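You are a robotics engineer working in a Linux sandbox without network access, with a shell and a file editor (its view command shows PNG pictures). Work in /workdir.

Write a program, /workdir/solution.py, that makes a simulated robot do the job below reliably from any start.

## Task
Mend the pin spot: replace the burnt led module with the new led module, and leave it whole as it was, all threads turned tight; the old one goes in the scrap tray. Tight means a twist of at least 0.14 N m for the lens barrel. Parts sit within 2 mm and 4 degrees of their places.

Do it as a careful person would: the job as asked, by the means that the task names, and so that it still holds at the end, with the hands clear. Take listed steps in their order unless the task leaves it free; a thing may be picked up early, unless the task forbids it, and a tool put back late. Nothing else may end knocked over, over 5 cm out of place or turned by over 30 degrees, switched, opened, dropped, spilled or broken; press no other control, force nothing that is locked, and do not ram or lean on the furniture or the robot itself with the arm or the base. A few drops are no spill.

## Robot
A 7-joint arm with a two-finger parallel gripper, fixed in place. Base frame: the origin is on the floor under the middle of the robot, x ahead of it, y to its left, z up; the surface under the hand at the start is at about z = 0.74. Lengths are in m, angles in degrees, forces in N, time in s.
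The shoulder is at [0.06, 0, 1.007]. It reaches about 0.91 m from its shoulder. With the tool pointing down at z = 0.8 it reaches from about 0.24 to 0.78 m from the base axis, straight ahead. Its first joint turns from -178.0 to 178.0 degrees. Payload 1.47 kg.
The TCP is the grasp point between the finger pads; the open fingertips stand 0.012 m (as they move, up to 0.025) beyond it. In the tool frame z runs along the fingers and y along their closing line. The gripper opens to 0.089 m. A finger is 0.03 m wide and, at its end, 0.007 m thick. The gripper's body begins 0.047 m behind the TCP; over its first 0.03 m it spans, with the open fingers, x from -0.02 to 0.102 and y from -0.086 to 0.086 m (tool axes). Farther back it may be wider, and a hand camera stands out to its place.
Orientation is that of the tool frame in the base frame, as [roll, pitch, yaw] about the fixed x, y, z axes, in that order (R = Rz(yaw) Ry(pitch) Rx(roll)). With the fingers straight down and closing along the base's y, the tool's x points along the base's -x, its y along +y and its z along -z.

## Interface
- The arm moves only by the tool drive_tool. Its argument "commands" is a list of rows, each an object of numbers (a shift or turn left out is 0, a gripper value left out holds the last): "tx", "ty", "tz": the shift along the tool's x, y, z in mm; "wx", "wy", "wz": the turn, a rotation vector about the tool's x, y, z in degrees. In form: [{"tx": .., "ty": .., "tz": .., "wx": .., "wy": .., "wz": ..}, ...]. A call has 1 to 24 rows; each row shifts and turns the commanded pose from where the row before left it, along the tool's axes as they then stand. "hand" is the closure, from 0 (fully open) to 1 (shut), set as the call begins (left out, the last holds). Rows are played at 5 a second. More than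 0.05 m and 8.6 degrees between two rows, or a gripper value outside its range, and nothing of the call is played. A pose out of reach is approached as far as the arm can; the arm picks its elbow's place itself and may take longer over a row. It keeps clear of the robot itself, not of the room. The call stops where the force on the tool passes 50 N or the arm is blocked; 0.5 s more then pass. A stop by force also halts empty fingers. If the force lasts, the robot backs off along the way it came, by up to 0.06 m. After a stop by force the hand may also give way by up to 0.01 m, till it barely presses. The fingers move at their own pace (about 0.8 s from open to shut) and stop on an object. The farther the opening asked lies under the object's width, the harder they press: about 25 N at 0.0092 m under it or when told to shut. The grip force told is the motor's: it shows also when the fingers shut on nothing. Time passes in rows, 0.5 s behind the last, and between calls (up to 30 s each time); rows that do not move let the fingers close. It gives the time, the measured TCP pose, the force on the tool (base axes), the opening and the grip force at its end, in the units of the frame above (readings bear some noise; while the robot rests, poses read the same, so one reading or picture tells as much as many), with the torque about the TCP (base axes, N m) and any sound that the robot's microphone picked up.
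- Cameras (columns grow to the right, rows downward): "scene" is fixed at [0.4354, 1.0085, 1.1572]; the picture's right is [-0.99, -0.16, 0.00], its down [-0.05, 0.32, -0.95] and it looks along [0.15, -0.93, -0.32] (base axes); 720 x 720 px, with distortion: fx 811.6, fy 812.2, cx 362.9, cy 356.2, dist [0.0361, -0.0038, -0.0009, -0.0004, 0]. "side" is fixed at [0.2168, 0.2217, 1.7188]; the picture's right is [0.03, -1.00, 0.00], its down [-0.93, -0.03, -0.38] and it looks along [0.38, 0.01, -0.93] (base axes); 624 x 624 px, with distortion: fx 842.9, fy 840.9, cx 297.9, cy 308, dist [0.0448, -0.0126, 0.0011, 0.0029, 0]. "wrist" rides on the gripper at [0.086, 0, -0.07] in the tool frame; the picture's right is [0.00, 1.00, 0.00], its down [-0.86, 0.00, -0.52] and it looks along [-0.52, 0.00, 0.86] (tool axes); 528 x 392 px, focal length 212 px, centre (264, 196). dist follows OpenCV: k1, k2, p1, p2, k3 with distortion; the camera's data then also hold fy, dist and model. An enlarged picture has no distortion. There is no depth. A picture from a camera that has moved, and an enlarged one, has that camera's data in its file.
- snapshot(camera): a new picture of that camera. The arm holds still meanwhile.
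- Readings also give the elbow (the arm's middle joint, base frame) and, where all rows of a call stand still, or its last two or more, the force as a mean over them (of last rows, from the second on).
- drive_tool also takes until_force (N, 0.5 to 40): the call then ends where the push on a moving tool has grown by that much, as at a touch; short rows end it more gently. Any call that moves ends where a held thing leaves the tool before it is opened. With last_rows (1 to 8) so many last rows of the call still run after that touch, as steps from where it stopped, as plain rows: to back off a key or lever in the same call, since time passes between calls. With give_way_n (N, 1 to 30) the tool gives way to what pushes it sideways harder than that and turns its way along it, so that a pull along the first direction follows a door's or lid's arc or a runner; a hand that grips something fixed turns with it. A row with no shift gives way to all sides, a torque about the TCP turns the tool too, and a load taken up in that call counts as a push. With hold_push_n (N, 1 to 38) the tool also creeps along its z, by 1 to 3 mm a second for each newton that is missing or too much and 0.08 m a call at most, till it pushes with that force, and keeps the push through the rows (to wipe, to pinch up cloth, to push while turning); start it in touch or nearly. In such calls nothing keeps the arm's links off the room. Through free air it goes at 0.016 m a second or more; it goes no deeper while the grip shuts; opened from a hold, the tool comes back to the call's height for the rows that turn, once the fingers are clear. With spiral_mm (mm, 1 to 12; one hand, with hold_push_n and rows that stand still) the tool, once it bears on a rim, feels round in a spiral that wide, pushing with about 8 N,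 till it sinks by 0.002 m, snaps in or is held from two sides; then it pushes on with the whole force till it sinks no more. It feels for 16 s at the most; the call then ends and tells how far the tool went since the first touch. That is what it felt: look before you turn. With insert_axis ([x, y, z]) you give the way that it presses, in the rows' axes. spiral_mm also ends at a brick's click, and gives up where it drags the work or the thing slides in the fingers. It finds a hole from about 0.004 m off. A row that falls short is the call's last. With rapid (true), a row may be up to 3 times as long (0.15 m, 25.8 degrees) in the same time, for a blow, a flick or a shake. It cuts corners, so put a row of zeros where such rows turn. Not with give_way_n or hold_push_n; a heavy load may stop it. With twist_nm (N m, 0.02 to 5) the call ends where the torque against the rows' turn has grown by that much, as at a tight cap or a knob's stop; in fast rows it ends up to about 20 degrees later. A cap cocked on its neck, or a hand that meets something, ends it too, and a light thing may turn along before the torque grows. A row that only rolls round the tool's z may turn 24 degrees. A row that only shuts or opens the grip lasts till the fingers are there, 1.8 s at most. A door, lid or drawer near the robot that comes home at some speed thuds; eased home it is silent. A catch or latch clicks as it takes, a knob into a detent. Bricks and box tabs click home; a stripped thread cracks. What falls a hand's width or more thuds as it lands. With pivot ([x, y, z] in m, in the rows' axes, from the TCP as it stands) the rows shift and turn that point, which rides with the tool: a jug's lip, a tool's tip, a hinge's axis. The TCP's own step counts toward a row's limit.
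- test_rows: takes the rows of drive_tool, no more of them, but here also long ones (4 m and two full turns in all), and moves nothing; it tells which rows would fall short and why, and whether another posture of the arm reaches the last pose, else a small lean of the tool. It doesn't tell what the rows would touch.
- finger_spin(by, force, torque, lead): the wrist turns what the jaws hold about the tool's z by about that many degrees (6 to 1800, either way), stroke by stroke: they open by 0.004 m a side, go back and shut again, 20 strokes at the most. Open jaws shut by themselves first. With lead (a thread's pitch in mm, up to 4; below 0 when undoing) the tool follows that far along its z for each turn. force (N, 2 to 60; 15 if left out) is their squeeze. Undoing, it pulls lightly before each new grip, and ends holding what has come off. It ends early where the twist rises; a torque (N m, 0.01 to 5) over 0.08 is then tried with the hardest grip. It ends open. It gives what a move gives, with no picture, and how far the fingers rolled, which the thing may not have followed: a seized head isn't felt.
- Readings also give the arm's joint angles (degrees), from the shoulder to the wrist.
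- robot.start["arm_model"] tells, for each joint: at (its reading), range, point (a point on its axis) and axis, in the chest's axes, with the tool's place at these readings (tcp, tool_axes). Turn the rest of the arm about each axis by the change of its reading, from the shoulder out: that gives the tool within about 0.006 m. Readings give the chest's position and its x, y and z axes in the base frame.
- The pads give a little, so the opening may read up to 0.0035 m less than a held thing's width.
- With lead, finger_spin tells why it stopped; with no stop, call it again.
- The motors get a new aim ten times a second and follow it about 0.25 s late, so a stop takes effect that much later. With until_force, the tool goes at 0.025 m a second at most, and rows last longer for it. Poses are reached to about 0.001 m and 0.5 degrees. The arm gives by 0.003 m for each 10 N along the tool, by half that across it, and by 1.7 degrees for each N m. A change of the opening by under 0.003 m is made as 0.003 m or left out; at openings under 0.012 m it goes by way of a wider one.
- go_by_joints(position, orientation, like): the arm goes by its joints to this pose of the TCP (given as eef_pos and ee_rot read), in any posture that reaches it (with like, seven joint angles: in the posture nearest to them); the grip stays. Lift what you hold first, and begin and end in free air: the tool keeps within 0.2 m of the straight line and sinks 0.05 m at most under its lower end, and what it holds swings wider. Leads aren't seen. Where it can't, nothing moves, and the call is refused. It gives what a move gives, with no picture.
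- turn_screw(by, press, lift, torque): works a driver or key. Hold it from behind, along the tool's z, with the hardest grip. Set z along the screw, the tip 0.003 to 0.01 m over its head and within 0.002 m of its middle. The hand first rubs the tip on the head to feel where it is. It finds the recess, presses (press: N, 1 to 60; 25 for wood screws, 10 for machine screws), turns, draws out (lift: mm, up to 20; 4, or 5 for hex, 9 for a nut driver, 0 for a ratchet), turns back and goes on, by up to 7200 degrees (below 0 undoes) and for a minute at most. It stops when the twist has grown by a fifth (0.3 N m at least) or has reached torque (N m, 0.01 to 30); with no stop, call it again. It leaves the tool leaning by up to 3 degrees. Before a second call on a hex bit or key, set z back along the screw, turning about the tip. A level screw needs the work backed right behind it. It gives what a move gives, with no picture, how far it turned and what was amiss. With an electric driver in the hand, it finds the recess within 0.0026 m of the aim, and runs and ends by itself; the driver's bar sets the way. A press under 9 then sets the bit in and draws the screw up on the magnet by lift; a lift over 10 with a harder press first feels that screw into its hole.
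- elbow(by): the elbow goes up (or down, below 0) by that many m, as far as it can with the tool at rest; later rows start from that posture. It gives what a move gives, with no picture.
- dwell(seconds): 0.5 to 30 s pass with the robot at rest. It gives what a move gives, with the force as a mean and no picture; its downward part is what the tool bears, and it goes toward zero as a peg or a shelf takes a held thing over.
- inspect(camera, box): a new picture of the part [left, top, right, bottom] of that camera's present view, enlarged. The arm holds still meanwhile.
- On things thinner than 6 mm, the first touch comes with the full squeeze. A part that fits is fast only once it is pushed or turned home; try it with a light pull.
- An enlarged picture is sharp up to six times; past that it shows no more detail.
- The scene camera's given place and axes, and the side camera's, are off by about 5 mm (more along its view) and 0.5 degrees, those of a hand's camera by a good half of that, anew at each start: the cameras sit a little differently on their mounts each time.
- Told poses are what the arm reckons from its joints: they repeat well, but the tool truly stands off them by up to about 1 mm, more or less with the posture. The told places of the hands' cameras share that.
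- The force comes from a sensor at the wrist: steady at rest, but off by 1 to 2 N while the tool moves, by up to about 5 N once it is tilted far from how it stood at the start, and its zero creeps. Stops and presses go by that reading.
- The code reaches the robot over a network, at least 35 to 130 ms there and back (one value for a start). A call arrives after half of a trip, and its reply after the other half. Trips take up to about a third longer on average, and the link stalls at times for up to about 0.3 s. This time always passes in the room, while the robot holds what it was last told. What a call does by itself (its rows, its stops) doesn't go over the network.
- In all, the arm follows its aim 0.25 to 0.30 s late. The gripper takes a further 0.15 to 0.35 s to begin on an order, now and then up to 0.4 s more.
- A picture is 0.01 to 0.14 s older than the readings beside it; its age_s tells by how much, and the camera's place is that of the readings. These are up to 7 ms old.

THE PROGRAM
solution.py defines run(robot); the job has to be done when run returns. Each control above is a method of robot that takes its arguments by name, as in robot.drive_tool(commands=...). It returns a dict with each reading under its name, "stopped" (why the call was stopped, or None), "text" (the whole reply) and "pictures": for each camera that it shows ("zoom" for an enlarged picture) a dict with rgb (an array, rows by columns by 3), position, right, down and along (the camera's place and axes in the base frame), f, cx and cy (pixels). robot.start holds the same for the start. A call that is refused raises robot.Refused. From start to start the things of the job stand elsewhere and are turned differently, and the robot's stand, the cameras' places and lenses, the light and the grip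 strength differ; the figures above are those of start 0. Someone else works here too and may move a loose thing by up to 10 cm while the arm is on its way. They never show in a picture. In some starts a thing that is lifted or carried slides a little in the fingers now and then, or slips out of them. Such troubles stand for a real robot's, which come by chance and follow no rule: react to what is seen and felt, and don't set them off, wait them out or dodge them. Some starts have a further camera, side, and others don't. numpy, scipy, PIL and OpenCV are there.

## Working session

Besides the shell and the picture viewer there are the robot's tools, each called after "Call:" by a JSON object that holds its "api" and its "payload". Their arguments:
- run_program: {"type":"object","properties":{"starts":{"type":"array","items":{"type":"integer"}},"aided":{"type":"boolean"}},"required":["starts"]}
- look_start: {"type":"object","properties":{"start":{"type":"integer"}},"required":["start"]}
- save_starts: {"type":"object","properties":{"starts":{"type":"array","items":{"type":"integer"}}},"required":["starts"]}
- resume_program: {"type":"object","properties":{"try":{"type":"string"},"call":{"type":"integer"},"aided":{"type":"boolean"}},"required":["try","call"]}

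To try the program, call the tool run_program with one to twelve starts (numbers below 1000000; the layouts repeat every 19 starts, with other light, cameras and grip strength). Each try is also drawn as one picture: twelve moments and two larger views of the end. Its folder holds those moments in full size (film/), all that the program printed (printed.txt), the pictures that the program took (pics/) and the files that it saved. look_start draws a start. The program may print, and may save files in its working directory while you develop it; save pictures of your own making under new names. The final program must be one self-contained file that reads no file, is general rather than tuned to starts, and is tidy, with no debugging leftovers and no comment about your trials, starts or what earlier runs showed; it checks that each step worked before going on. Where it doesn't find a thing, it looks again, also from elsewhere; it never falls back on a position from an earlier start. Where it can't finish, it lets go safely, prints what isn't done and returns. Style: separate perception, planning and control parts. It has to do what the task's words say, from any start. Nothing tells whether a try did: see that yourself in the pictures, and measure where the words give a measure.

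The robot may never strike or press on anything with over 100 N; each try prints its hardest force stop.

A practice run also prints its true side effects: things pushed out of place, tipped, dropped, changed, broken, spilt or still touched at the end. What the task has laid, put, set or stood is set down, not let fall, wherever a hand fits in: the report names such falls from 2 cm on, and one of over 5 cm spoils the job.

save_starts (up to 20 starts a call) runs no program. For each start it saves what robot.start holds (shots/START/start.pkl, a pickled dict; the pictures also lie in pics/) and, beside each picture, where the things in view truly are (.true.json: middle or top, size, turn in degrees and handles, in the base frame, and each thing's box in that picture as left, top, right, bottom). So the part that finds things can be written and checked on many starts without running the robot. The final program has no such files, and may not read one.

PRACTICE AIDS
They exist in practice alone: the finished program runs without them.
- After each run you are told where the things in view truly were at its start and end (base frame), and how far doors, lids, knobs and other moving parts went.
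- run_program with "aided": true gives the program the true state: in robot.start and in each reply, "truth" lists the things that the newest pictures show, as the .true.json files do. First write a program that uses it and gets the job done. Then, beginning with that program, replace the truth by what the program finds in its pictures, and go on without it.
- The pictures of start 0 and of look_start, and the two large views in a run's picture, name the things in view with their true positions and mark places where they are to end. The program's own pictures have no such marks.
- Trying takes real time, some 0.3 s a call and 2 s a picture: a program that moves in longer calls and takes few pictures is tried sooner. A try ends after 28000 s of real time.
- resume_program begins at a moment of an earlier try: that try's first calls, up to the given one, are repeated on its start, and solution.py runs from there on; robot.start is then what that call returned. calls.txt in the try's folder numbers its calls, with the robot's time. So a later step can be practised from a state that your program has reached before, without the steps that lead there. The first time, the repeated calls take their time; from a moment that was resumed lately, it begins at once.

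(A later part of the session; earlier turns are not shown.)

```bash
cd /workdir; ls; ls dev; wc -l dev/sol.py; cat dev/wrap.py; cat dev/build.sh
```

```text
dev
pics
runs
shots
solution.py
start0
v
base.py
build.sh
collect.py
ed.py
fit0.py
logs.py
mont.py
mounts.pkl
shapefit.py
sol.py
wrap.py
1363 dev/sol.py


# ---------------- development wrapper (logging only) ----------------
import pickle as _pk, sys as _sys, time as _time, traceback as _tb, builtins as _bi
_OUT=open('trace.txt','w',buffering=1); _VIEWS=[]; _FITS=[]; _T={}
np.set_printoptions(suppress=True,precision=4,linewidth=220)
def _log(*a): _bi.print(*a,file=_OUT)
def print(*a): _bi.print(*a); _log('PRINT',*a)
def _who():
    f=_sys._getframe(2); o=[]
    while f:
        if f.f_code.co_qualname.startswith('Job.') and f.f_code.co_name not in('persist','step','<lambda>','bring'): o.append(f.f_code.co_name)
        f=f.f_back
    return '<'.join(o[:3])
class _Proxy:
    def __init__(s,r): s._r=r; s.start=r.start; s.Refused=r.Refused; s.n=0
    def __getattr__(s,name):
        def call(**k):
            s.n+=1; r=getattr(s._r,name)(**k)
            if 'eef_pos' in r:
                known=('time','eef_pos','ee_rot','ft_force','ft_torque','gripper_width','gripper_force','joint angles','elbow','chest','joints allow','mean force','stopped in')
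                extra=[l[:160] for l in r['text'].split('\n') if not l.startswith(known)]
                o={a:(round(b,2) if isinstance(b,float) else b) for a,b in k.items() if a not in('commands','like','position','orientation')}
                _log(s.n,_who(),len(k.get('commands',[])),o or '',r['time'],r['eef_pos'],r['ee_rot'],'F',r['ft_force'],'Tz',r['ft_torque'][2],'w',r['gripper_width'],r['gripper_force'],(r['stopped'] or '')[:70],extra or '','J',r['joint angles'])
            for t in r.get('truth',[]) or []:
                if 'centre' in t:
                    o=_T.get(t['name'])
                    if o is None or o['centre']!=t['centre'] or o['tilt']!=t['tilt']: _log('      TRUE',t['name'],t['centre'],'foot',t['foot_top_z'][0],'yaw',t['yaw'],'tilt',t['tilt'])
                    _T[t['name']]=t
            return r
        return call
_vi=View.__init__
def _init(self,picture,tool,mount):
    _vi(self,picture,tool,mount); self.id=len(_VIEWS)
    p=dict(picture); p['rgb']=cv2.imencode('.png',np.asarray(p['rgb']))[1]
    _VIEWS.append(dict(pic=p,tool=(tool.point,tool.axes),mount=(mount.point,mount.axes),tag=_who(),truth=dict(_T)))
View.__init__=_init
_fs=fit_shape
def fit_shape(views,shape,guesses,reach,freedoms=5,keep=4):
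    f=_fs(views,shape,guesses,reach,freedoms,keep)
    name={id(v):k for k,v in globals().items() if isinstance(v,Shape)}.get(id(shape),'STACK')
    _FITS.append(dict(views=[v.id for v in views],shape=name,raw=(shape.profiles,shape.rings,shape.walls),guesses=[(g.point,g.axes) for g in guesses],reach=reach,freedoms=freedoms,keep=keep,pose=(f.pose.point,f.pose.axes),q=f.quality,tag=_who()))
    _log('   FIT',len(_FITS)-1,_who(),name,'q %.2f'%f.quality,f.pose.point,'tilt %.1f'%f.pose.tilt,'off',np.round((f.pose.point-guesses[0].point)*1000,1),'rel',np.round(views[-1].tool.local(f.pose.point)*1000,1))
    return f
_up=Scene.update; _MAPS=[]
def _update(self,views):
    ok=_up(self,views)
    if ok:
        _log('   MAP',len(_MAPS),'lamp',self.lamp.point,'tray',self.tray.point,'parts',[p.name.split()[0] for p in self.parts],'strays',np.round(self.strays(),3)[:5,:2].tolist() if self.strays() else [])
        _MAPS.append(dict(views=[v.id for v in views],clutter=np.packbits(self.clutter)))
    else: _log('   MAP failed')
    return ok
Scene.update=_update
_run=run
def run(robot):
    t=_time.process_time()
    try: globals().get('_main',_run)(_Proxy(robot))
    except Exception: _log(_tb.format_exc()); _bi.print(_tb.format_exc()[-700:])
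    finally: _log('cpu',_time.process_time()-t); _pk.dump(dict(views=_VIEWS,fits=_FITS,maps=_MAPS),open('log.pkl','wb'))
#!/bin/bash
cd /workdir; cat dev/sol.py $@ > solution.py; python -c "import ast;ast.parse(open('solution.py').read())"
```

```bash
cd /workdir; sed -n 1,520p dev/sol.py
```

```text
"""Mend the pin spot: swap its burnt led module for the new one and close it up again.

Perception finds the things in pictures of the wrist camera, planning picks grasps, free
spots and paths over a height map, control drives the arm, and Job puts the steps together.
Lengths are in m and angles in degrees unless a comment says otherwise.
"""
from dataclasses import dataclass

import cv2
import numpy as np
from scipy.optimize import least_squares
from scipy.spatial.transform import Rotation


class Setback(Exception):
    """A step went wrong in a way that a fresh look and another try may put right."""


class Failure(Exception):
    """The job cannot go on."""


# ======================================================================================
# Geometry
# ======================================================================================

UP = np.array([0.0, 0.0, 1.0])


def unit(vectors):
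    return vectors / np.linalg.norm(vectors, axis=-1, keepdims=True)


def wrap(angle):
    return (angle + 180) % 360 - 180


def turn(x=0.0, y=0.0, z=0.0):
    """The matrix of a rotation vector."""
    return Rotation.from_rotvec([x, y, z], degrees=True).as_matrix()


def turn_vector(axes):
    return Rotation.from_matrix(axes).as_rotvec(degrees=True)


def circle(radius, height, count):
    angle = np.linspace(0, 2 * np.pi, count, endpoint=False)
    return np.c_[radius * np.cos(angle), radius * np.sin(angle), np.full(count, height)]


def rectangle(size, height):
    corners = np.array([[-1, -1], [1, -1], [1, 1], [-1, 1]]) * np.array(size) / 2
    return np.c_[corners, np.full(4, height)]


def lattice(xs, ys, zs):
    return np.stack(np.meshgrid(xs, ys, zs, indexing="ij"), axis=-1).reshape(-1, 3)


class Pose:
    """A frame: its origin and its axes as columns."""

    def __init__(self, point, axes=np.eye(3)):
        self.point = np.array(point, float)
        self.axes = axes

    def __matmul__(self, other):
        return Pose(self.carry(other.point), self.axes @ other.axes)

    def inverse(self):
        return Pose(-self.point @ self.axes, self.axes.T)

    def carry(self, points):
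        return self.point + points @ self.axes.T

    def local(self, points):
        return (points - self.point) @ self.axes

    def shifted(self, step):
        return Pose(self.point + step, self.axes)

    def raised(self, height):
        return self.shifted(height * UP)

    @property
    def axis(self):
        return self.axes[:, 2]

    @property
    def tilt(self):
        return np.degrees(np.arccos(np.clip(self.axis[2], -1, 1)))


def apart(first, second):
    """The level distance between two points."""
    return np.linalg.norm(first[:2] - second[:2])


# ======================================================================================
# The things of the job
# ======================================================================================

class Shape:
    """A body of revolution about z, given in mm as (radius, height) corners.

    profiles outline its section, rings are the circles that show as edges, and walls
    (radius, from, to) are the cylinders whose flanks show against the background.
    """

    CELL = 0.25

    def __init__(self, profiles, rings, walls):
        self.profiles = [np.array(profile, float) for profile in profiles]
        self.rings = np.array(rings, float).reshape(-1, 2)
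        self.walls = np.array(walls, float).reshape(-1, 3)
        section = np.zeros((400, 600), np.uint8)
        for profile in self.profiles:
            cv2.fillPoly(section, [np.int32(profile[:, ::-1] / self.CELL + [10.5, 0.5])], 1)
        self.section = cv2.erode(section, np.ones((3, 3), np.uint8)) > 0
        self.hull = np.vstack([circle(r, h, 24) for r, h in np.vstack(self.profiles) / 1000])

    def with_on_top(self, other, height):
        """This shape with another one standing in it at that height."""
        rise = 1000 * height
        return Shape(self.profiles + [profile + [0, rise] for profile in other.profiles],
                     np.vstack([self.rings, other.rings + [0, rise]]),
                     np.vstack([self.walls, other.walls + [0, rise, rise]]))

    def visible(self, points, eye):
        steps = np.geomspace(0.0008, 0.07, 22)[:, None, None]
        cells = (points + steps * unit(eye - points)) * 1000 / self.CELL
        rows = np.clip(np.hypot(cells[..., 0], cells[..., 1]) + 0.5, 0, 399).astype(int)
        columns = np.clip(cells[..., 2] + 10.5, 0, 599).astype(int)
        return ~self.section[rows, columns].any(axis=0)

    def edges(self, eye, gap):
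        """Points on the edges that are seen from eye, and the edges' directions there."""
        points = [circle(r, h, int(2 * np.pi * r / gap)) for r, h in self.rings / 1000]
        directions = [unit(np.cross(UP, ring)) for ring in points]
        distance, heading = np.hypot(*eye[:2]), np.arctan2(eye[1], eye[0])
        for radius, low, high in self.walls / 1000:
            if distance > 1.3 * radius:
                angles = heading + np.array([-1, 1]) * np.arccos(radius / distance)
                heights = np.arange(low + gap / 2, high, gap)
                for x, y in zip(radius * np.cos(angles), radius * np.sin(angles)):
                    points.append(lattice(x, y, heights))
                    directions.append(np.tile(UP, (len(heights), 1)))
        points, directions = np.vstack(points), np.vstack(directions)
        seen = self.visible(points, eye)
        return points[seen], directions[seen]


@dataclass(frozen=True, eq=False)
class Part:
    """A round part of the lamp. Its frame lies in the middle of its foot, z to its top."""

    name: str
    shape: Shape
    radius: float
    height: float
    wall: tuple         # the heights between which the fingers can hold it
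    grip: float         # the TCP's height over its foot in an upright grasp
    seat: float         # its foot's height over the table once it is put into the lamp
    entry: float        # how far over the seat its foot meets the part below
    scorched: bool = False

    def middle(self, pose):
        return pose.carry(UP * self.height / 2)

    def resting(self, point, axes):
        """The part's pose with its middle over the point and its lowest edge level with it."""
        pose = Pose(point - axes[:, 2] * self.height / 2, axes)
        return pose.raised(point[2] - pose.carry(self.shape.hull)[:, 2].min())


MODULE_SHAPE = Shape([[(0, 0), (18, 0), (18, 13), (17.1, 14.3), (0, 14.3)]],
                     rings=[(18, 3.1), (17.05, 14.3), (8.1, 14.4)], walls=[(18, 2, 13)])
CUP_SHAPE = Shape([[(18.5, 0), (22, 0), (22, 26), (19, 26), (19, 20), (8, 4), (18.5, 4)]],
                  rings=[(22.1, -0.1), (22.1, 26), (19, 26.2)], walls=[(22.1, 0, 26)])
LENS_SHAPE = Shape([[(0, 0), (18.5, 0), (18.5, 6), (22, 6), (22, 15.2), (16.6, 15.2), (0, 20)]],
                   rings=[(21.9, 6), (22, 15.3), (16.6, 15.2)], walls=[(22, 6, 15)])
BARREL_SHAPE = Shape([[(22.5, 0), (27, 0), (27, 54.5), (26, 55.7), (19.35, 55.7), (19.35, 49),
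                       (22.5, 49)]],
                     rings=[(26.9, 0.3), (26, 55.7), (19.35, 55.7)], walls=[(27.2, 15, 54)])
BODY_SHAPE = Shape([[(0, 0), (41, 0), (41, 50), (27, 50), (27, 51), (22, 51), (22, 58),
                     (18.5, 58), (18.5, 54), (0, 54)]],
                   rings=[(22, 58), (18.5, 58), (18.5, 54)], walls=[])

BURNT = Part("burnt led module", MODULE_SHAPE, 0.018, 0.014, (0.002, 0.013), 0.030, 0.054, 0.004,
             scorched=True)
NEW = Part("new led module", MODULE_SHAPE, 0.018, 0.014, (0.002, 0.013), 0.030, 0.054, 0.004)
CUP = Part("reflector cup", CUP_SHAPE, 0.022, 0.026, (0.0, 0.026), 0.029, 0.064, 0.004)
LENS = Part("mounted lens", LENS_SHAPE, 0.022, 0.020, (0.006, 0.015), 0.0305, 0.084, 0.006)
BARREL = Part("lens barrel", BARREL_SHAPE, 0.027, 0.056, (0.015, 0.054), 0.040, 0.057, 0.047)

TIGHT_SEAT = 0.051      # the barrel's foot over the table when it is screwed home
THREAD_LEAD = 0.002
PLATE_SIZE, PLATE_HEIGHT = (0.13, 0.13), 0.008
TRAY_SIZE, TRAY_HEIGHT, TRAY_FLOOR = (0.12, 0.09), 0.025, 0.004


# ======================================================================================
# Perception
# ======================================================================================

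NOMINAL_MOUNT = Pose([0.086, 0, -0.0705], turn(y=-31.13) @ turn(z=90))


def sample(image, pixels):
    pixels = np.atleast_2d(pixels.astype(np.float32))
    pixels = pixels if pixels.ndim == 3 else pixels[None]
    return cv2.remap(image, pixels[..., 0], pixels[..., 1], cv2.INTER_LINEAR)


class View:
    """A picture of the wrist camera, with its geometry and its edges."""

    def __init__(self, picture, tool, mount):
        self.tool, self.camera = tool, tool @ mount
        self.focal, self.centre = picture["f"], np.array([picture["cx"], picture["cy"]])
        self.rgb = cv2.GaussianBlur(np.asarray(picture["rgb"], np.float32), (0, 0), 0.6) + 3
        self.size = np.array(self.rgb.shape[1::-1])
        tone = cv2.GaussianBlur(np.sqrt(self.rgb), (0, 0), 0.8)
        self.dx = cv2.Sobel(tone, cv2.CV_32F, 1, 0) / 8
        self.dy = cv2.Sobel(tone, cv2.CV_32F, 0, 1) / 8
        power = (self.dx ** 2 + self.dy ** 2).sum(axis=2)
        self.grain = max(0.03, float(np.sqrt(np.percentile(power, 40))))
        doubled = np.dstack([(self.dx ** 2 - self.dy ** 2).sum(axis=2),
                             (2 * self.dx * self.dy).sum(axis=2)])
        self.edge_field = doubled / (power + (3 * self.grain) ** 2)[..., None]

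    def project(self, points):
        local = self.camera.local(points)
        return self.centre + self.focal * local[..., :2] / np.maximum(local[..., 2:], 1e-3)

    def point_at(self, pixel, height):
        ray = self.camera.axes @ np.r_[(pixel - self.centre) / self.focal, 1]
        return self.camera.point + ray * (height - self.camera.point[2]) / ray[2]

    def contains(self, pixels):
        return ((pixels > 3) & (pixels < self.size - 4)).all(axis=-1)

    def read(self, mask, points):
        """Whether each of the points is seen on the mask."""
        return sample(mask.astype(np.float32), self.project(points)) > 0.5

    def table_mask(self, table_colour):
        ratio = np.log(self.rgb / table_colour)
        brightness, fading = ratio.mean(axis=2), ratio[..., 0] - ratio[..., 2]
        blueness = np.log(table_colour[2] / table_colour[0])
        return (fading < 0.45 * blueness) & (brightness > -0.75) & (brightness < 0.45)

    def tray_mask(self):
        return self.rgb[..., 0] > 1.45 * self.rgb[..., 1:].max(axis=2)

    def outline(self, shape, pose, gap=0.002):
        """The shape's edge points in view: in its own frame, as pixels, and their normals."""
        points, directions = shape.edges(pose.local(self.camera.point), gap)
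        pixels = self.project(pose.carry(points))
        along = unit(self.project(pose.carry(points + 1e-4 * directions)) - pixels)
        keep = self.contains(pixels)
        return points[keep], pixels[keep], (along[:, ::-1] * [-1, 1])[keep]

    def nearest_edges(self, pixels, normals, reach):
        """The edge within reach along each normal, and how clear it is (0 to 1)."""
        offsets = np.arange(-reach - 1, reach + 1.01, 0.5)
        line = pixels[:, None] + offsets[:, None] * normals[:, None]
        dx, dy = sample(self.dx, line), sample(self.dy, line)
        nx, ny = normals[:, 0, None, None], normals[:, 1, None, None]
        across = np.linalg.norm(dx * nx + dy * ny, axis=2)
        along = np.linalg.norm(dy * nx - dx * ny, axis=2)[:, 1:-1]
        before, here, after = across[:, :-2], across[:, 1:-1], across[:, 2:]
        peak = (here >= before) & (here > after) & (here > 2 * along)
        nearness = np.exp(-0.5 * (offsets[1:-1] / reach) ** 2)
        best = np.arange(len(pixels)), (peak * nearness * here / (here + 4 * self.grain)).argmax(1)
        bend = np.maximum(2 * here[best] - before[best] - after[best], 1e-6)
        offset = offsets[1:-1][best[1]] + np.clip((after[best] - before[best]) / bend, -1, 1) / 4
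        clarity = peak[best] * here[best] ** 2 / (here[best] ** 2 + (3 * self.grain) ** 2)
        return pixels + offset[:, None] * normals, clarity


@dataclass
class Fit:
    pose: Pose
    quality: float      # the share of the shape's edges that the pictures bear out


def slide_onto_edges(view, shape, pose, reach):
    """Shifts the pose level, by up to reach, to where its outline meets the most edges."""
    points, pixels, normals = view.outline(shape, pose, gap=0.003)
    if len(points) < 20:
        return Fit(pose, 0.0)
    middle = pose.carry(points.mean(axis=0))
    scale = view.focal / np.linalg.norm(middle - view.camera.point)
    stride = max(1, int(0.0006 * scale))
    span = stride * (int(reach * scale / stride) + 1)
    field = cv2.GaussianBlur(view.edge_field, (0, 0), 0.6 * stride)
    field = cv2.copyMakeBorder(field, span, span, span, span, cv2.BORDER_CONSTANT)
    votes = 0
    for (u, v), (a, b) in zip(np.int32(pixels + 0.5), normals):
        window = field[v:v + 2 * span + 1:stride, u:u + 2 * span + 1:stride]
        votes = votes + window @ np.float32([a * a - b * b, 2 * a * b])
    row, column = np.unravel_index(votes.argmax(), votes.shape)
    pixel = view.project(middle) + stride * np.array([column, row]) - span
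    return Fit(pose.shifted(view.point_at(pixel, middle[2]) - middle), votes.max() / len(points))


def settle_on_edges(views, shape, pose, freedoms):
    """Fits the first so many of x, y, z and the two tilts to the edges near the outline."""

    def moved(change):
        change = np.r_[change, np.zeros(5 - freedoms)]
        return Pose(pose.point + change[:3] / 1000, pose.axes @ turn(*change[3:]))

    def misfit(change):
        trial = moved(change)
        return np.concatenate([clarity * ((view.project(trial.carry(points)) - found) * normals).sum(1)
                               for view, points, normals, found, clarity in matches])

    for reach in (6, 4, 2.5, 2):
        matches = []
        for view in views:
            points, pixels, normals = view.outline(shape, pose)
            if len(points) < 20:
                return Fit(pose, 0.0)
            matches.append((view, points, normals, *view.nearest_edges(pixels, normals, reach)))
        solution = least_squares(misfit, np.zeros(freedoms), loss="cauchy", f_scale=reach / 4,
                                 max_nfev=8)
        pose = moved(solution.x)
    clarity = np.concatenate([match[-1] for match in matches])
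    return Fit(pose, float(np.mean(clarity * (np.abs(solution.fun) <= 1.2 * clarity))))


def fit_shape(views, shape, guesses, reach, freedoms=5, keep=4):
    """The best fit of the shape to the views, starting within reach of the guesses."""
    fits = []
    for view in views:
        rough = [slide_onto_edges(view, shape, guess, reach) for guess in guesses]
        for start in sorted(rough, key=lambda fit: -fit.quality)[:keep]:
            fit = settle_on_edges([view], shape, start.pose, freedoms)
            fits.append(fit if len(views) == 1 else settle_on_edges(views, shape, fit.pose, freedoms))
    return max(fits, key=lambda fit: fit.quality)


def looks_scorched(views, part, pose):
    """Whether the part's wall and rim are brown."""
    points = np.vstack([circle(part.radius, np.mean(part.wall), 24),
                        circle(0.9 * part.radius, part.wall[1] + 0.0013, 24)])
    colours = []
    for view in views:
        seen = points[part.shape.visible(points, pose.local(view.camera.point))]
        colours.extend(sample(view.rgb, view.project(pose.carry(seen)))[0])
    red, _, blue = np.median(colours, axis=0)
    return red > 1.3 * blue


def find_part(views, part, guesses, reach, keep=4):
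    """The part's pose, or None if the views do not show it near the guesses."""
    fit = fit_shape(views, part.shape, guesses, reach, keep=keep)
    if fit.quality > 0.55 and looks_scorched(views, part, fit.pose) == part.scorched:
        return fit.pose
    return None


def all_attitudes():
    """Axes for a part that may lie any way up."""
    yield np.eye(3)
    yield turn(y=180)
    for tilt, count in ((20, 8), (45, 12), (70, 16), (90, 24), (110, 16), (135, 12), (160, 8)):
        for heading in np.linspace(0, 360, count, endpoint=False):
            yield turn(z=heading) @ turn(y=tilt)


def calibrate_mount(views, barrel):
    """The camera's place on the hand and the barrel's pose, from views all round the barrel.

    Gives None if the views do not agree.
    """
    top = UP * BARREL.height
    guesses = [barrel.raised(height) for height in np.arange(-0.008, 0.009, 0.002)]
    fits = [fit_shape([view], BARREL.shape, guesses, 0.015, freedoms=3) for view in views]
    sightings = [view.camera.local(fit.pose.carry(top)) for view, fit in zip(views, fits)]

    def unpack(values):
        return (NOMINAL_MOUNT @ Pose(values[:3] / 1000, turn(*values[3:6])),
                barrel.shifted(np.r_[values[6:], 0] / 1000))

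    def misfit(values):
        mount, pose = unpack(values)
        errors = []
        for view, seen in zip(views, sightings):
            error = 1000 * ((view.tool @ mount).local(pose.carry(top)) - seen)
            errors.extend(error - 0.7 * (error @ unit(seen)) * unit(seen))  # depth is less sure
        return np.r_[errors, values[:3] * 0.04, values[3:6] * 0.5]

    solution = least_squares(misfit, np.zeros(8))
    if min(fit.quality for fit in fits) < 0.45 or np.abs(solution.fun).max() > 0.8:
        return None
    return unpack(solution.x)


class Grid:
    """Maps of the table top: rows run along x, columns along y."""

    ORIGIN, CELL, SHAPE = np.array([0.1, -0.6]), 0.0025, (400, 560)

    @classmethod
    def points(cls, height):
        xs, ys = (start + cls.CELL * np.arange(n) for start, n in zip(cls.ORIGIN, cls.SHAPE))
        return lattice(xs, ys, height).reshape(*cls.SHAPE, 3)

    @classmethod
    def cells(cls, points):
        cells = np.int32(np.round((points[..., :2] - cls.ORIGIN) / cls.CELL))
        return np.clip(cells, 0, np.array(cls.SHAPE) - 1)

    @classmethod
    def read(cls, grid, points):
        cells = cls.cells(points)
        return grid[cells[..., 0], cells[..., 1]]

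    @classmethod
    def cover(cls, points):
        """The cells under the points' convex hull."""
        mask = np.zeros(cls.SHAPE, np.uint8)
        cv2.fillConvexPoly(mask, cv2.convexHull(cls.cells(points)[:, ::-1].copy()), 1)
        return mask > 0

    @classmethod
    def depth(cls, mask):
        """How far inside the mask each cell lies."""
        return cv2.distanceTransform(mask.astype(np.uint8), cv2.DIST_L2, 5) * cls.CELL

    @classmethod
    def opened(cls, mask, radius):
        """The mask without whatever is too narrow for a disc of that radius."""
        return cls.depth(cls.depth(mask) <= radius) <= radius + cls.CELL


def find_rectangle(inside, outside, size, table):
    """The pose of a rectangle of inside cells bordered by outside cells, or None."""
    maps = [mask[::2, ::2].astype(np.float32) for mask in (inside, outside)]
    steps = 2 * Grid.CELL * np.arange(-24, 25)
    offsets = lattice(steps, steps, 0).reshape(len(steps), len(steps), 3)
    best, pose = 1.3, None
    for heading in np.arange(0, 180, 3):
        beyond = (np.abs(offsets @ turn(z=heading))[..., :2] - np.array(size) / 2).max(axis=2)
        kernels = beyond < 0, (beyond > 0) & (beyond < 0.015)
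        score = sum(cv2.filter2D(cells, -1, np.float32(kernel / kernel.sum()))
                    for cells, kernel in zip(maps, kernels))
        if score.max() > best:
            cell = np.array(np.unravel_index(score.argmax(), score.shape))
            best = score.max()
            pose = Pose(np.r_[Grid.ORIGIN + 2 * Grid.CELL * cell, table], turn(z=heading))
    return pose


class Scene:
    """What is known of the table and the things on it."""

    def __init__(self, table):
        self.table = table
        self.table_colour = None
        self.lamp = None
        self.tray = None
        self.parts = {}         # the poses of the parts whose places are known
        self.clutter = np.zeros(Grid.SHAPE, bool)       # neither bare table nor a known thing
        self.unseen = np.ones(Grid.SHAPE, bool)

    def seat(self, part):
        return Pose(self.lamp.point).raised(part.seat)

    def stack(self):
        """The parts that stand in the lamp, from the bottom up."""
        inside = [part for part, pose in self.parts.items()
                  if apart(pose.point, self.lamp.point) < 0.015 and pose.tilt < 20]
        return sorted(inside, key=lambda part: part.middle(self.seat(part))[2])

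    def move_lamp(self, point):
        step = (point - self.lamp.point) * [1, 1, 0]
        for part in self.stack():
            self.parts[part] = self.parts[part].shifted(step)
        self.lamp = self.lamp.shifted(step)

    def solids(self):
        """The corner points of each known convex thing."""
        yield self.lamp.carry(np.vstack([rectangle(PLATE_SIZE, h) for h in (0, PLATE_HEIGHT)]))
        yield self.lamp.carry(np.vstack([circle(0.041, h, 24) for h in (0, TIGHT_SEAT)]))
        yield self.lamp.carry(circle(0.022, NEW.seat + NEW.entry, 24))
        yield self.tray.carry(np.vstack([rectangle(TRAY_SIZE, h) for h in (0, TRAY_HEIGHT)]))
        for part, pose in self.parts.items():
            yield pose.carry(part.shape.hull)

    def update(self, views):
        """Takes in overview pictures. Tells whether they show the lamp and the tray."""
        ground, rim = Grid.points(self.table), Grid.points(self.table + 0.7 * TRAY_HEIGHT)
        if self.table_colour is None:
            near = lattice(np.arange(0.35, 0.7, 0.01), np.arange(-0.3, 0.5, 0.01), self.table)
            self.table_colour = np.median(sample(views[0].rgb, views[0].project(near))[0], axis=0)
        bare = np.any([view.read(view.table_mask(self.table_colour), ground) for view in views], 0)
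        red = np.any([view.read(view.tray_mask(), rim) for view in views], axis=0) & ~bare
        lamp = find_rectangle(~bare & ~red, bare | red, PLATE_SIZE, self.table)
        tray = find_rectangle(red, ~red, TRAY_SIZE, self.table)
        if lamp is None or tray is None:
            return False
        self.tray = tray
        if self.lamp is None:
            self.lamp = lamp
            self.parts = {part: self.seat(part) for part in (BURNT, CUP, LENS)}
            self.parts[BARREL] = Pose(lamp.point).raised(TIGHT_SEAT)
        elif apart(lamp.point, self.lamp.point) > 0.012:
            self.move_lamp(lamp.point)
        self.lamp = Pose(self.lamp.point, lamp.axes)
        self.parts = {part: pose for part, pose in self.parts.items()
                      if bare[Grid.cover(pose.carry(part.shape.hull))].mean() < 0.6}
        beyond = [~view.contains(view.project(ground)) for view in views]
        explained = np.all([view.read(self.silhouettes(view), ground) | cells
                            for view, cells in zip(views, beyond)], axis=0)
        self.unseen = np.all(beyond, axis=0)
```

```bash
cd /workdir; sed -n 520,960p dev/sol.py
```

```text
        self.unseen = np.all(beyond, axis=0)
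        self.clutter = Grid.opened(~bare & ~explained, 0.004)
        return True

    def silhouettes(self, view):
        mask = np.zeros(view.rgb.shape[:2], np.uint8)
        for corners in self.solids():
            cv2.fillConvexPoly(mask, cv2.convexHull(np.int32(view.project(corners) + 0.5)), 1)
        return cv2.dilate(mask, np.ones((7, 7), np.uint8))

    def small_clutter(self):
        return self.clutter & ~Grid.opened(self.clutter, 0.04)

    def note(self, part, pose):
        """Records where a part is; the clutter round it was the part itself."""
        self.parts[part] = pose
        near = np.linalg.norm((Grid.points(0) - part.middle(pose))[..., :2], axis=2) < 0.06
        self.clutter &= ~(near & self.small_clutter())

    def strays(self):
        """Where unknown things of a part's size lie, the free-standing ones first."""
        count, labels = cv2.connectedComponents(self.small_clutter().astype(np.uint8))
        attached = Grid.depth(~Grid.opened(self.clutter, 0.04) & ~self.unseen) < 0.01
        points = Grid.points(self.table)
        blobs = [labels == label for label in range(1, count)]
        blobs = [blob for blob in blobs if 2e-4 < blob.sum() * Grid.CELL ** 2 < 80e-4]
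        blobs.sort(key=lambda blob: (attached[blob].any(), -blob.sum()))
        return [points[blob].mean(axis=0) for blob in blobs]


# ======================================================================================
# Planning
# ======================================================================================

SHOULDER = np.array([0.06, 0.0, 1.007])
FULL_OPENING = 0.089
SPINS = np.arange(-160, 161, 10)    # the tool's yaw from the arm's heading, within the wrist's range
HOME_YAW = 135
PITCH_RANGE = (-28, 68)             # above 0 the camera goes up, below 0 toward the table


def heading(point):
    return np.degrees(np.arctan2(point[1] - SHOULDER[1], point[0] - SHOULDER[0]))


def tool_axes(yaw, pitch=0.0):
    return turn(z=yaw) @ turn(x=180) @ turn(y=pitch)


def yaw_of(tool):
    """The tool's yaw, counted so that turning between two of them suits the wrist."""
    yaw = np.degrees(np.arctan2(tool.axes[0, 1], -tool.axes[1, 1]))
    return heading(tool.point) + wrap(yaw - heading(tool.point))


def reachable(tool):
    """Whether the arm's wrist can stand where this pose of the tool needs it."""
    spin = abs(yaw_of(tool) - heading(tool.point))
    outward = turn(z=heading(tool.point))[:, 0]
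    wrist = tool.point - 0.247 * tool.axis - 0.076 * unit(outward - (outward @ tool.axis) * tool.axis)
    steep = tool.tilt < 135
    return 0.23 < np.linalg.norm(wrist - SHOULDER) < 0.64 and spin < (35 if steep else 163)


def fingertip(opening):
    """How far the fingertips stand beyond the TCP."""
    return np.interp(opening, [0.02, 0.036, 0.044, 0.054, 0.07, 0.089],
                     [0.025, 0.0243, 0.0234, 0.022, 0.0185, 0.012])


def hand_points(opening):
    """Points on the fingers, the gripper's body, the camera and the wrist, in the tool frame."""
    points = []
    for back, thickness in ((0, 0.007), (0.016, 0.015), (0.03, 0.028), (0.05, 0.04)):
        across = opening / 2 + np.linspace(0, thickness, 4)
        points.append(lattice(np.linspace(-0.015, 0.015, 5), np.r_[across, -across],
                              fingertip(opening) - back))
    points.append(lattice(np.linspace(-0.02, 0.02, 5), np.linspace(-0.086, 0.086, 19), -0.047))
    points.append(lattice(np.linspace(0.02, 0.105, 9), np.linspace(-0.05, 0.05, 11), [-0.047, -0.09]))
    points += [circle(0.047, height, 24) for height in (-0.077, -0.11, -0.15, -0.2, -0.25)]
    return np.vstack(points)


def blend(start, goal, share):
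    """The tool pose that share of the way from start to goal."""
    yaws = np.array([yaw_of(start), yaw_of(goal)])
    leans = np.array([turn_vector(tool_axes(yaw).T @ pose.axes) for yaw, pose in zip(yaws, (start, goal))])
    weights = np.array([1 - share, share])
    return Pose(weights @ [start.point, goal.point], tool_axes(weights @ yaws) @ turn(*weights @ leans))


def pad_place(part, pose, axes, later):
    """The TCP at which the pads hold most of the part's wall, or None if they hold too little.

    The fingertips keep off what the part rests on, and off the table that it will rest on
    once it is turned by later about the closing line.
    """
    middle = Pose(part.middle(pose), axes)
    wall = middle.local(pose.carry(lattice(0, 0, np.linspace(*part.wall, 20))))
    hull = middle.local(pose.carry(part.shape.hull))
    tips = lattice(np.arange(-0.03, 0.03, 0.001), 0, np.arange(-0.02, 0.022, 0.001))
    for up in (axes[2], (axes @ turn(y=later))[2]):
        tips = tips[tips @ up - 0.015 * abs(up[0]) > (hull @ up).min() + 0.0025]
    offsets = wall - tips[:, None]
    held = ((np.abs(offsets[..., 0]) < 0.014) & (offsets[..., 2] < 0) & (offsets[..., 2] > -0.03)).mean(1)
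    if not len(tips) or held.max() < 0.3:
        return None
    best = np.argmax(held - 10 * np.linalg.norm(tips - [0, 0, 0.012], axis=1))
    return middle.carry(tips[best] - fingertip(2 * part.radius) * UP)


def resting_pitches(axis):
    """(tilt, tool pitch) for each way in which a part held with this axis can be set down.

    The axis is in the tool frame. Upright comes first and upside down last.
    """
    angle = np.degrees(np.arctan2(axis[0], -axis[2]))
    options = [(abs(tilt), wrap(angle - tilt)) for tilt in (0, -90, 90, 180)]
    return [option for option in options if PITCH_RANGE[0] <= option[1] <= PITCH_RANGE[1]]


class Planner:
    """Grasps, free spots and paths over a height map of the scene."""

    def __init__(self, scene, without=None):
        self.scene = scene
        known = scene.parts
        scene.parts = {part: pose for part, pose in known.items() if part is not without}
        solids = list(scene.solids())
        scene.parts = known
        # Unknown things are as tall as the barrel at least; wide ones lean back like a tent.
        heights = scene.clutter * np.clip(2.75 * Grid.depth(scene.clutter), 0.06, 0.28)
        hollow = Grid.cover(scene.tray.carry(rectangle(np.array(TRAY_SIZE) - 0.012, 0)))
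        for corners in solids:
            top = corners[:, 2].max() - scene.table
            solid = Grid.cover(corners) * top
            if np.isclose(top, TRAY_HEIGHT):
                solid[hollow] = TRAY_FLOOR
            heights = np.maximum(heights, solid)
        self.room = Grid.depth((heights == 0) & ~scene.unseen)
        self.close, self.wide = (cv2.dilate(np.float32(heights), np.ones((size, size), np.uint8))
                                 for size in (3, 9))

    def clearance(self, points, heights):
        return (points[:, 2] - self.scene.table - Grid.read(heights, points)).min()

    def cost(self, tool, opening, yaw):
        """Low for a tool pose that is roomy and near the wished yaw; infinite if it won't do."""
        points = tool.carry(hand_points(opening))
        if not reachable(tool) or self.clearance(points, self.close) < 0.001:
            return np.inf
        cramped = self.clearance(points, self.wide) < 0.001
        return abs(yaw_of(tool) - yaw) + 150 * cramped + 300 * (not reachable(tool.raised(0.07)))

    def route(self, start, goal, body, margin):
        """Poses from start to goal, or to over it, that keep the body margin over everything."""
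        length = max(apart(start.point, goal.point), 0.003 * abs(yaw_of(goal) - yaw_of(start)),
                     0.003 * abs(goal.tilt - start.tilt))
        shares = np.linspace(0, 1, 3 * int(length / 0.03 + 1) + 1)
        poses = [blend(start, goal, share) for share in shares]
        lifts = np.array([max(0, margin - self.clearance(pose.carry(body), self.wide)) for pose in poses])
        slack = np.maximum(np.abs(shares[:, None] - shares) - shares[3], 0) * length
        eased = (lifts - slack).max(axis=1)
        return [pose.raised(lift) for pose, lift in zip(poses[::3], eased[::3])] + [goal.raised(lifts[-1])]

    def viewpoint(self, point, yaw):
        """A tool pose at the point, or as near it as the arm reaches, with room for the hand."""
        while not reachable(Pose(point + 0.03 * UP, tool_axes(heading(point)))):
            inward = -turn(z=heading(point))[:, 0]
            point = point + 0.01 * inward * np.sign(apart(point, SHOULDER) - 0.45)
        tools = [Pose(point, tool_axes(heading(point) + spin)) for spin in SPINS]
        hand = hand_points(FULL_OPENING)
        return min(tools, key=lambda tool: abs(yaw_of(tool) - yaw)
                   + 5000 * max(0, 0.015 - self.clearance(tool.carry(hand), self.wide)))

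    def grasp(self, part, pose, yaw):
        """The tool pose and opening for taking the part; a tipped one so that it can be righted."""
        options = []
        for axes, pitch in self.grasp_axes(pose):
            axis = pose.axis @ axes
            for tilt, later in resting_pitches(axis):
                point = (pose.carry(part.grip * UP) if -axis[2] > 0.999
                         else pad_place(part, pose, axes, later - pitch))
                if point is None:
                    continue
                for gap in (0.016, 0.007):
                    tool, opening = Pose(point, axes), 2 * part.radius + gap
                    cost = self.cost(tool, opening, yaw) + 100 * (gap < 0.01)
                    options.append((cost + 20 * tilt + 15 * abs(pitch), tool, opening))
        cost, tool, opening = min(options, key=lambda option: option[0], default=(np.inf, None, None))
        if np.isinf(cost):
            raise Setback(f"there is no room to grasp the {part.name}")
        return tool, opening

    @staticmethod
    def grasp_axes(pose):
        """Tool axes whose closing line is square to the part's axis, with their pitches."""
        if abs(pose.tilt - 90) > 60:
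            lean = Rotation.align_vectors([pose.axis * np.sign(pose.axis[2])], [UP])[0].as_matrix()
            pitches = (0, -20, 20) if pose.tilt < 90 else (0, -20, 20, 65)
            return [(lean @ tool_axes(heading(pose.point) + spin, pitch), pitch)
                    for spin in SPINS for pitch in pitches]
        along = np.degrees(np.arctan2(pose.axis[1], pose.axis[0]))
        return [(tool_axes(yaw, pitch), pitch) for yaw in (along, along + 180)
                for pitch in (0, -20, 20, 40, 65)]

    def placing(self, part, held, point, tilt, pitch, yaw):
        """(cost, tool pose) for setting the held part down on the point.

        A part that has to lie on its side gets its top toward the robot, ready to be righted.
        """
        options = [(np.inf, None)]
        for spin in SPINS:
            axes = tool_axes(heading(point) + spin, pitch)
            pose = part.resting(point, axes @ held.axes)
            if tilt != 90 or pose.axis @ turn(z=heading(point))[:, 0] < -0.9:
                tool = pose @ held.inverse()
                options.append((self.cost(tool, 2 * part.radius + 0.012, yaw), tool))
        return min(options, key=lambda option: option[0])

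    def free_spot(self, part, held, near, yaw):
        """A bare spot near that point where the held part can be set down, and the tool pose."""
        spots = Grid.points(self.scene.table)[::6, ::6].reshape(-1, 3)
        distance = np.linalg.norm((spots - SHOULDER)[:, :2], axis=1)
        behind = spots + 0.13 * unit((SHOULDER - spots) * [1, 1, 0])
        room = Grid.read(self.room, spots)
        for tilt, pitch in resting_pitches(held.axis):
            if tilt == 0:
                good = (room > 0.075) & (distance > 0.33) & (distance < 0.64)
            else:
                good = (room > 0.1) & (Grid.read(self.room, behind) > 0.09) & (np.abs(distance - 0.53) < 0.03)
            for spot in sorted(spots[good], key=lambda spot: apart(spot, near))[:200:4]:
                cost, tool = self.placing(part, held, spot, tilt, pitch, yaw)
                if cost < 300:
                    return spot, tool
        raise Setback(f"there is no room to set the {part.name} down")

    def stroke(self, point):
        """The yaws between which the hand can turn freely at the barrel, lower one first."""
        hand = hand_points(2 * BARREL.radius + 0.012)
        for low, high in ((40, 160), (-160, -40), (70, 160), (-160, -70), (110, 160), (-160, -110)):
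            tools = [Pose(point, tool_axes(heading(point) + spin)) for spin in range(low, high + 1, 10)]
            if min(self.clearance(tool.carry(hand), self.close) for tool in tools) > 0.008:
                return heading(point) + low, heading(point) + high
        raise Setback("there is no room to turn the lens barrel")


# ======================================================================================
# Control
# ======================================================================================

class Slipped(Setback):
    """The held part left the fingers."""


class Arm:
    """Drives the tool through poses, works the fingers and takes pictures."""

    def __init__(self, robot):
        self.robot = robot
        self.mount = NOMINAL_MOUNT
        self.wide_view = None
        self.read(robot.start)
        self.aim = self.pose

    def read(self, reply):
        axes = Rotation.from_euler("xyz", reply["ee_rot"], degrees=True).as_matrix()
        self.pose = Pose(reply["eef_pos"], axes)
        self.force, self.torque = np.array(reply["ft_force"]), np.array(reply["ft_torque"])
        self.opening, self.squeeze = reply["gripper_width"], reply["gripper_force"]

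    def unfold(self, point, spin):
        """Goes to the point in a posture that leaves the wrist room to turn both ways."""
        joints = [heading(point), -10, 0, 100, 0, 90, -spin]
        self.read(self.robot.go_by_joints(position=list(point), like=joints,
                                          orientation=[180, 0, heading(point) + spin]))
        self.aim = self.pose

    def play(self, rows, **options):
        """Plays rows and tells whether they were cut short."""
        reply = self.robot.drive_tool(commands=rows, **options)
        self.read(reply)
        if reply["stopped"] or "out of reach" in reply["text"]:
            self.aim = self.pose
            if "left the tool" in (reply["stopped"] or ""):
                raise Slipped("the part slipped out of the fingers")
            return True
        return False

    def drive(self, poses, step=0.04, sweep=8.0, pause=0, rest=0, **options):
        """Goes through the poses after pause still rows; tells whether it was cut short."""
        rows, last = [{"tz": 0.0}] * pause, self.aim
        for pose in poses:
            shift, twist = pose.point - last.point, turn_vector(last.axes.T @ pose.axes)
            count = int(np.ceil(max(np.linalg.norm(shift) / step, np.linalg.norm(twist) / sweep) - 1e-3))
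            for index in range(count):
                row = np.r_[1000 * shift @ last.axes @ turn(*twist * index / count), twist] / count
                rows.append(dict(zip(("tx", "ty", "tz", "wx", "wy", "wz"), row.tolist())))
            last = pose
        rows += [{"tz": 0.0}] * (rest if rows else 1)
        for first in range(0, len(rows), 24):
            if self.play(rows[first:first + 24], **options):
                return True
        self.aim = last
        return False

    def glide(self, poses, **options):
        """Moves through free air and comes to rest."""
        if self.drive(poses, rest=1, **options):
            raise Setback("the arm was stopped on its way")
        self.aim = blend(self.aim, self.pose, 0.3)

    def feel(self, height, force=4.0, step=0.002):
        """Moves straight up or down by height, unless it meets something; tells whether it did."""
        return self.drive([self.aim.raised(height)], step=step, until_force=force)

    def nudge(self):
        """Presses down lightly and gives way sideways, so that a part slides off a chamfer."""
        self.play([{"tz": 0.0}] * 6, hold_push_n=5, give_way_n=1)
        self.aim = self.pose

    def spiral(self):
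        """Feels round for the hole while the held part bears on its rim."""
        self.play([{"tz": 0.0}] * 3, hold_push_n=6, spiral_mm=3)
        self.aim = self.pose

    @staticmethod
    def closure(opening):
        return float(np.clip(1 - opening / FULL_OPENING, 0, 1))

    def set_fingers(self, opening):
        self.play([{"tz": 0.0}], hand=self.closure(opening))

    def grip(self, part):
        self.set_fingers(2 * part.radius - 0.02)
        if not self.holds(part):
            raise Setback(f"the fingers did not close on the {part.name}")

    def holds(self, part):
        return self.squeeze > 5 and -0.0045 < self.opening - 2 * part.radius < 0.003

    def overview(self):
        self.wide_view = View(self.robot.snapshot(camera="wrist")["pictures"]["wrist"], self.pose, self.mount)
        return self.wide_view

    def close_up(self, point, size):
        """An enlarged picture, size high, of the point."""
        wide = self.wide_view or self.overview()
        x, y, depth = (self.pose @ self.mount).local(point)
        half = wide.size / 2 * min(1.0, wide.focal * size / depth / wide.size[1])
        middle = np.clip(wide.centre + wide.focal * np.array([x, y]) / depth, half, wide.size - half)
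        box = [int(edge) for edge in np.r_[middle - half, middle + half]]
        return View(self.robot.inspect(camera="wrist", box=box)["pictures"]["zoom"], self.pose, self.mount)


# ======================================================================================
# The job
# ======================================================================================

class StackChanged(Exception):
    """The lamp no longer holds the part that was put in last."""


class Job:
    ATTEMPTS = 9
    OVERVIEWS = [((0.45, 0.0, 1.11), 160), ((0.57, 0.24, 1.09), 150)]
    MORE_OVERVIEWS = [((0.4, 0.42, 1.08), 140), ((0.36, 0.1, 1.1), 20), ((0.42, -0.25, 1.08), 150),
                      ((0.64, 0.0, 1.08), 160)]

    def __init__(self, robot):
        self.arm = Arm(robot)
        self.scene = Scene(table=0.74)
        self.load = None        # the part in the fingers
        self.held = None        # its pose in the tool frame
        self.last_seen = {}     # where each part was when it was last seen or held

    # ---- moving and looking

    def travel(self, goal, opening=None, margin=0.015):
        """Goes to the goal, or as low over it as is clear."""
        arm = self.arm
        body = hand_points(arm.opening)
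        options = {}
        if self.load:
            body = np.vstack([body, self.held.carry(self.load.shape.hull)])
        elif opening is not None:
            body = np.vstack([body, hand_points(opening)])
            options["hand"] = arm.closure(opening)
        route = Planner(self.scene).route(arm.aim, goal, body, margin) if self.scene.lamp else [goal]
        arm.glide(route, step=0.03 if self.load else 0.045, **options)

    def survey(self, thorough=False):
        """Looks over the table; from more places if asked to, or if the lamp or tray is hidden."""
        views = []
        for places in (self.OVERVIEWS, self.MORE_OVERVIEWS):
            for point, spin in places:
                self.travel(Pose(point, tool_axes(heading(point) + spin)), FULL_OPENING, margin=0.03)
                views.append(self.arm.overview())
            if not (thorough and places is self.OVERVIEWS) and self.scene.update(views):
                return
        raise Failure("the pin spot and the scrap tray are not both in sight")

    def look_at(self, point, height, size, yaw):
        """A close-up of the point, with the TCP that high over it."""
        self.travel(Planner(self.scene).viewpoint(point + height * UP, yaw), FULL_OPENING)
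        return self.arm.close_up(point, size)

    def touch_table(self):
        """Measures the table's height with the fingertips."""
        scene, opening = self.scene, 0.02
        spot, _ = Planner(scene).free_spot(NEW, Pose(NEW.grip * UP, turn(x=180)), scene.lamp.point, HOME_YAW)
        self.travel(Planner(scene).viewpoint(spot + 0.05 * UP, HOME_YAW), opening)
        if not self.arm.feel(-0.06, force=3, step=0.0015):
            raise Failure("the table is not where it should be")
        rise = self.arm.pose.point[2] - fingertip(opening) - 0.0003 - scene.table
        self.arm.glide([self.arm.aim.raised(0.03)])
        scene.table += rise
        scene.lamp = scene.lamp.raised(rise)
        scene.parts = {part: pose.raised(rise) for part, pose in scene.parts.items()}

    def calibrate(self):
        """Finds the camera's true place on the hand by looking at the barrel from several sides."""
        scene = self.scene
        for _ in range(3):
            barrel = scene.parts[BARREL]
            top = barrel.carry(BARREL.height * UP)
            base = heading(top)
            views = [self.look_at(top, height, size, base + spin) for height, size, spin in
                     ((0.11, 0.12, 110), (0.045, 0.1, 160), (0.045, 0.1, 110), (0.045, 0.1, 40),
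                      (0.045, 0.1, -20))]
            result = calibrate_mount(views, barrel)
            if result:
                self.arm.mount = result[0]
                scene.move_lamp(result[1].point)
                return
            self.survey()
        raise Failure("the lens barrel is not seen clearly")

    def check(self, part, guess, reach):
        """The part's pose if a close look finds it near the guess and the same way up, or None."""
        middle = part.middle(guess)
```

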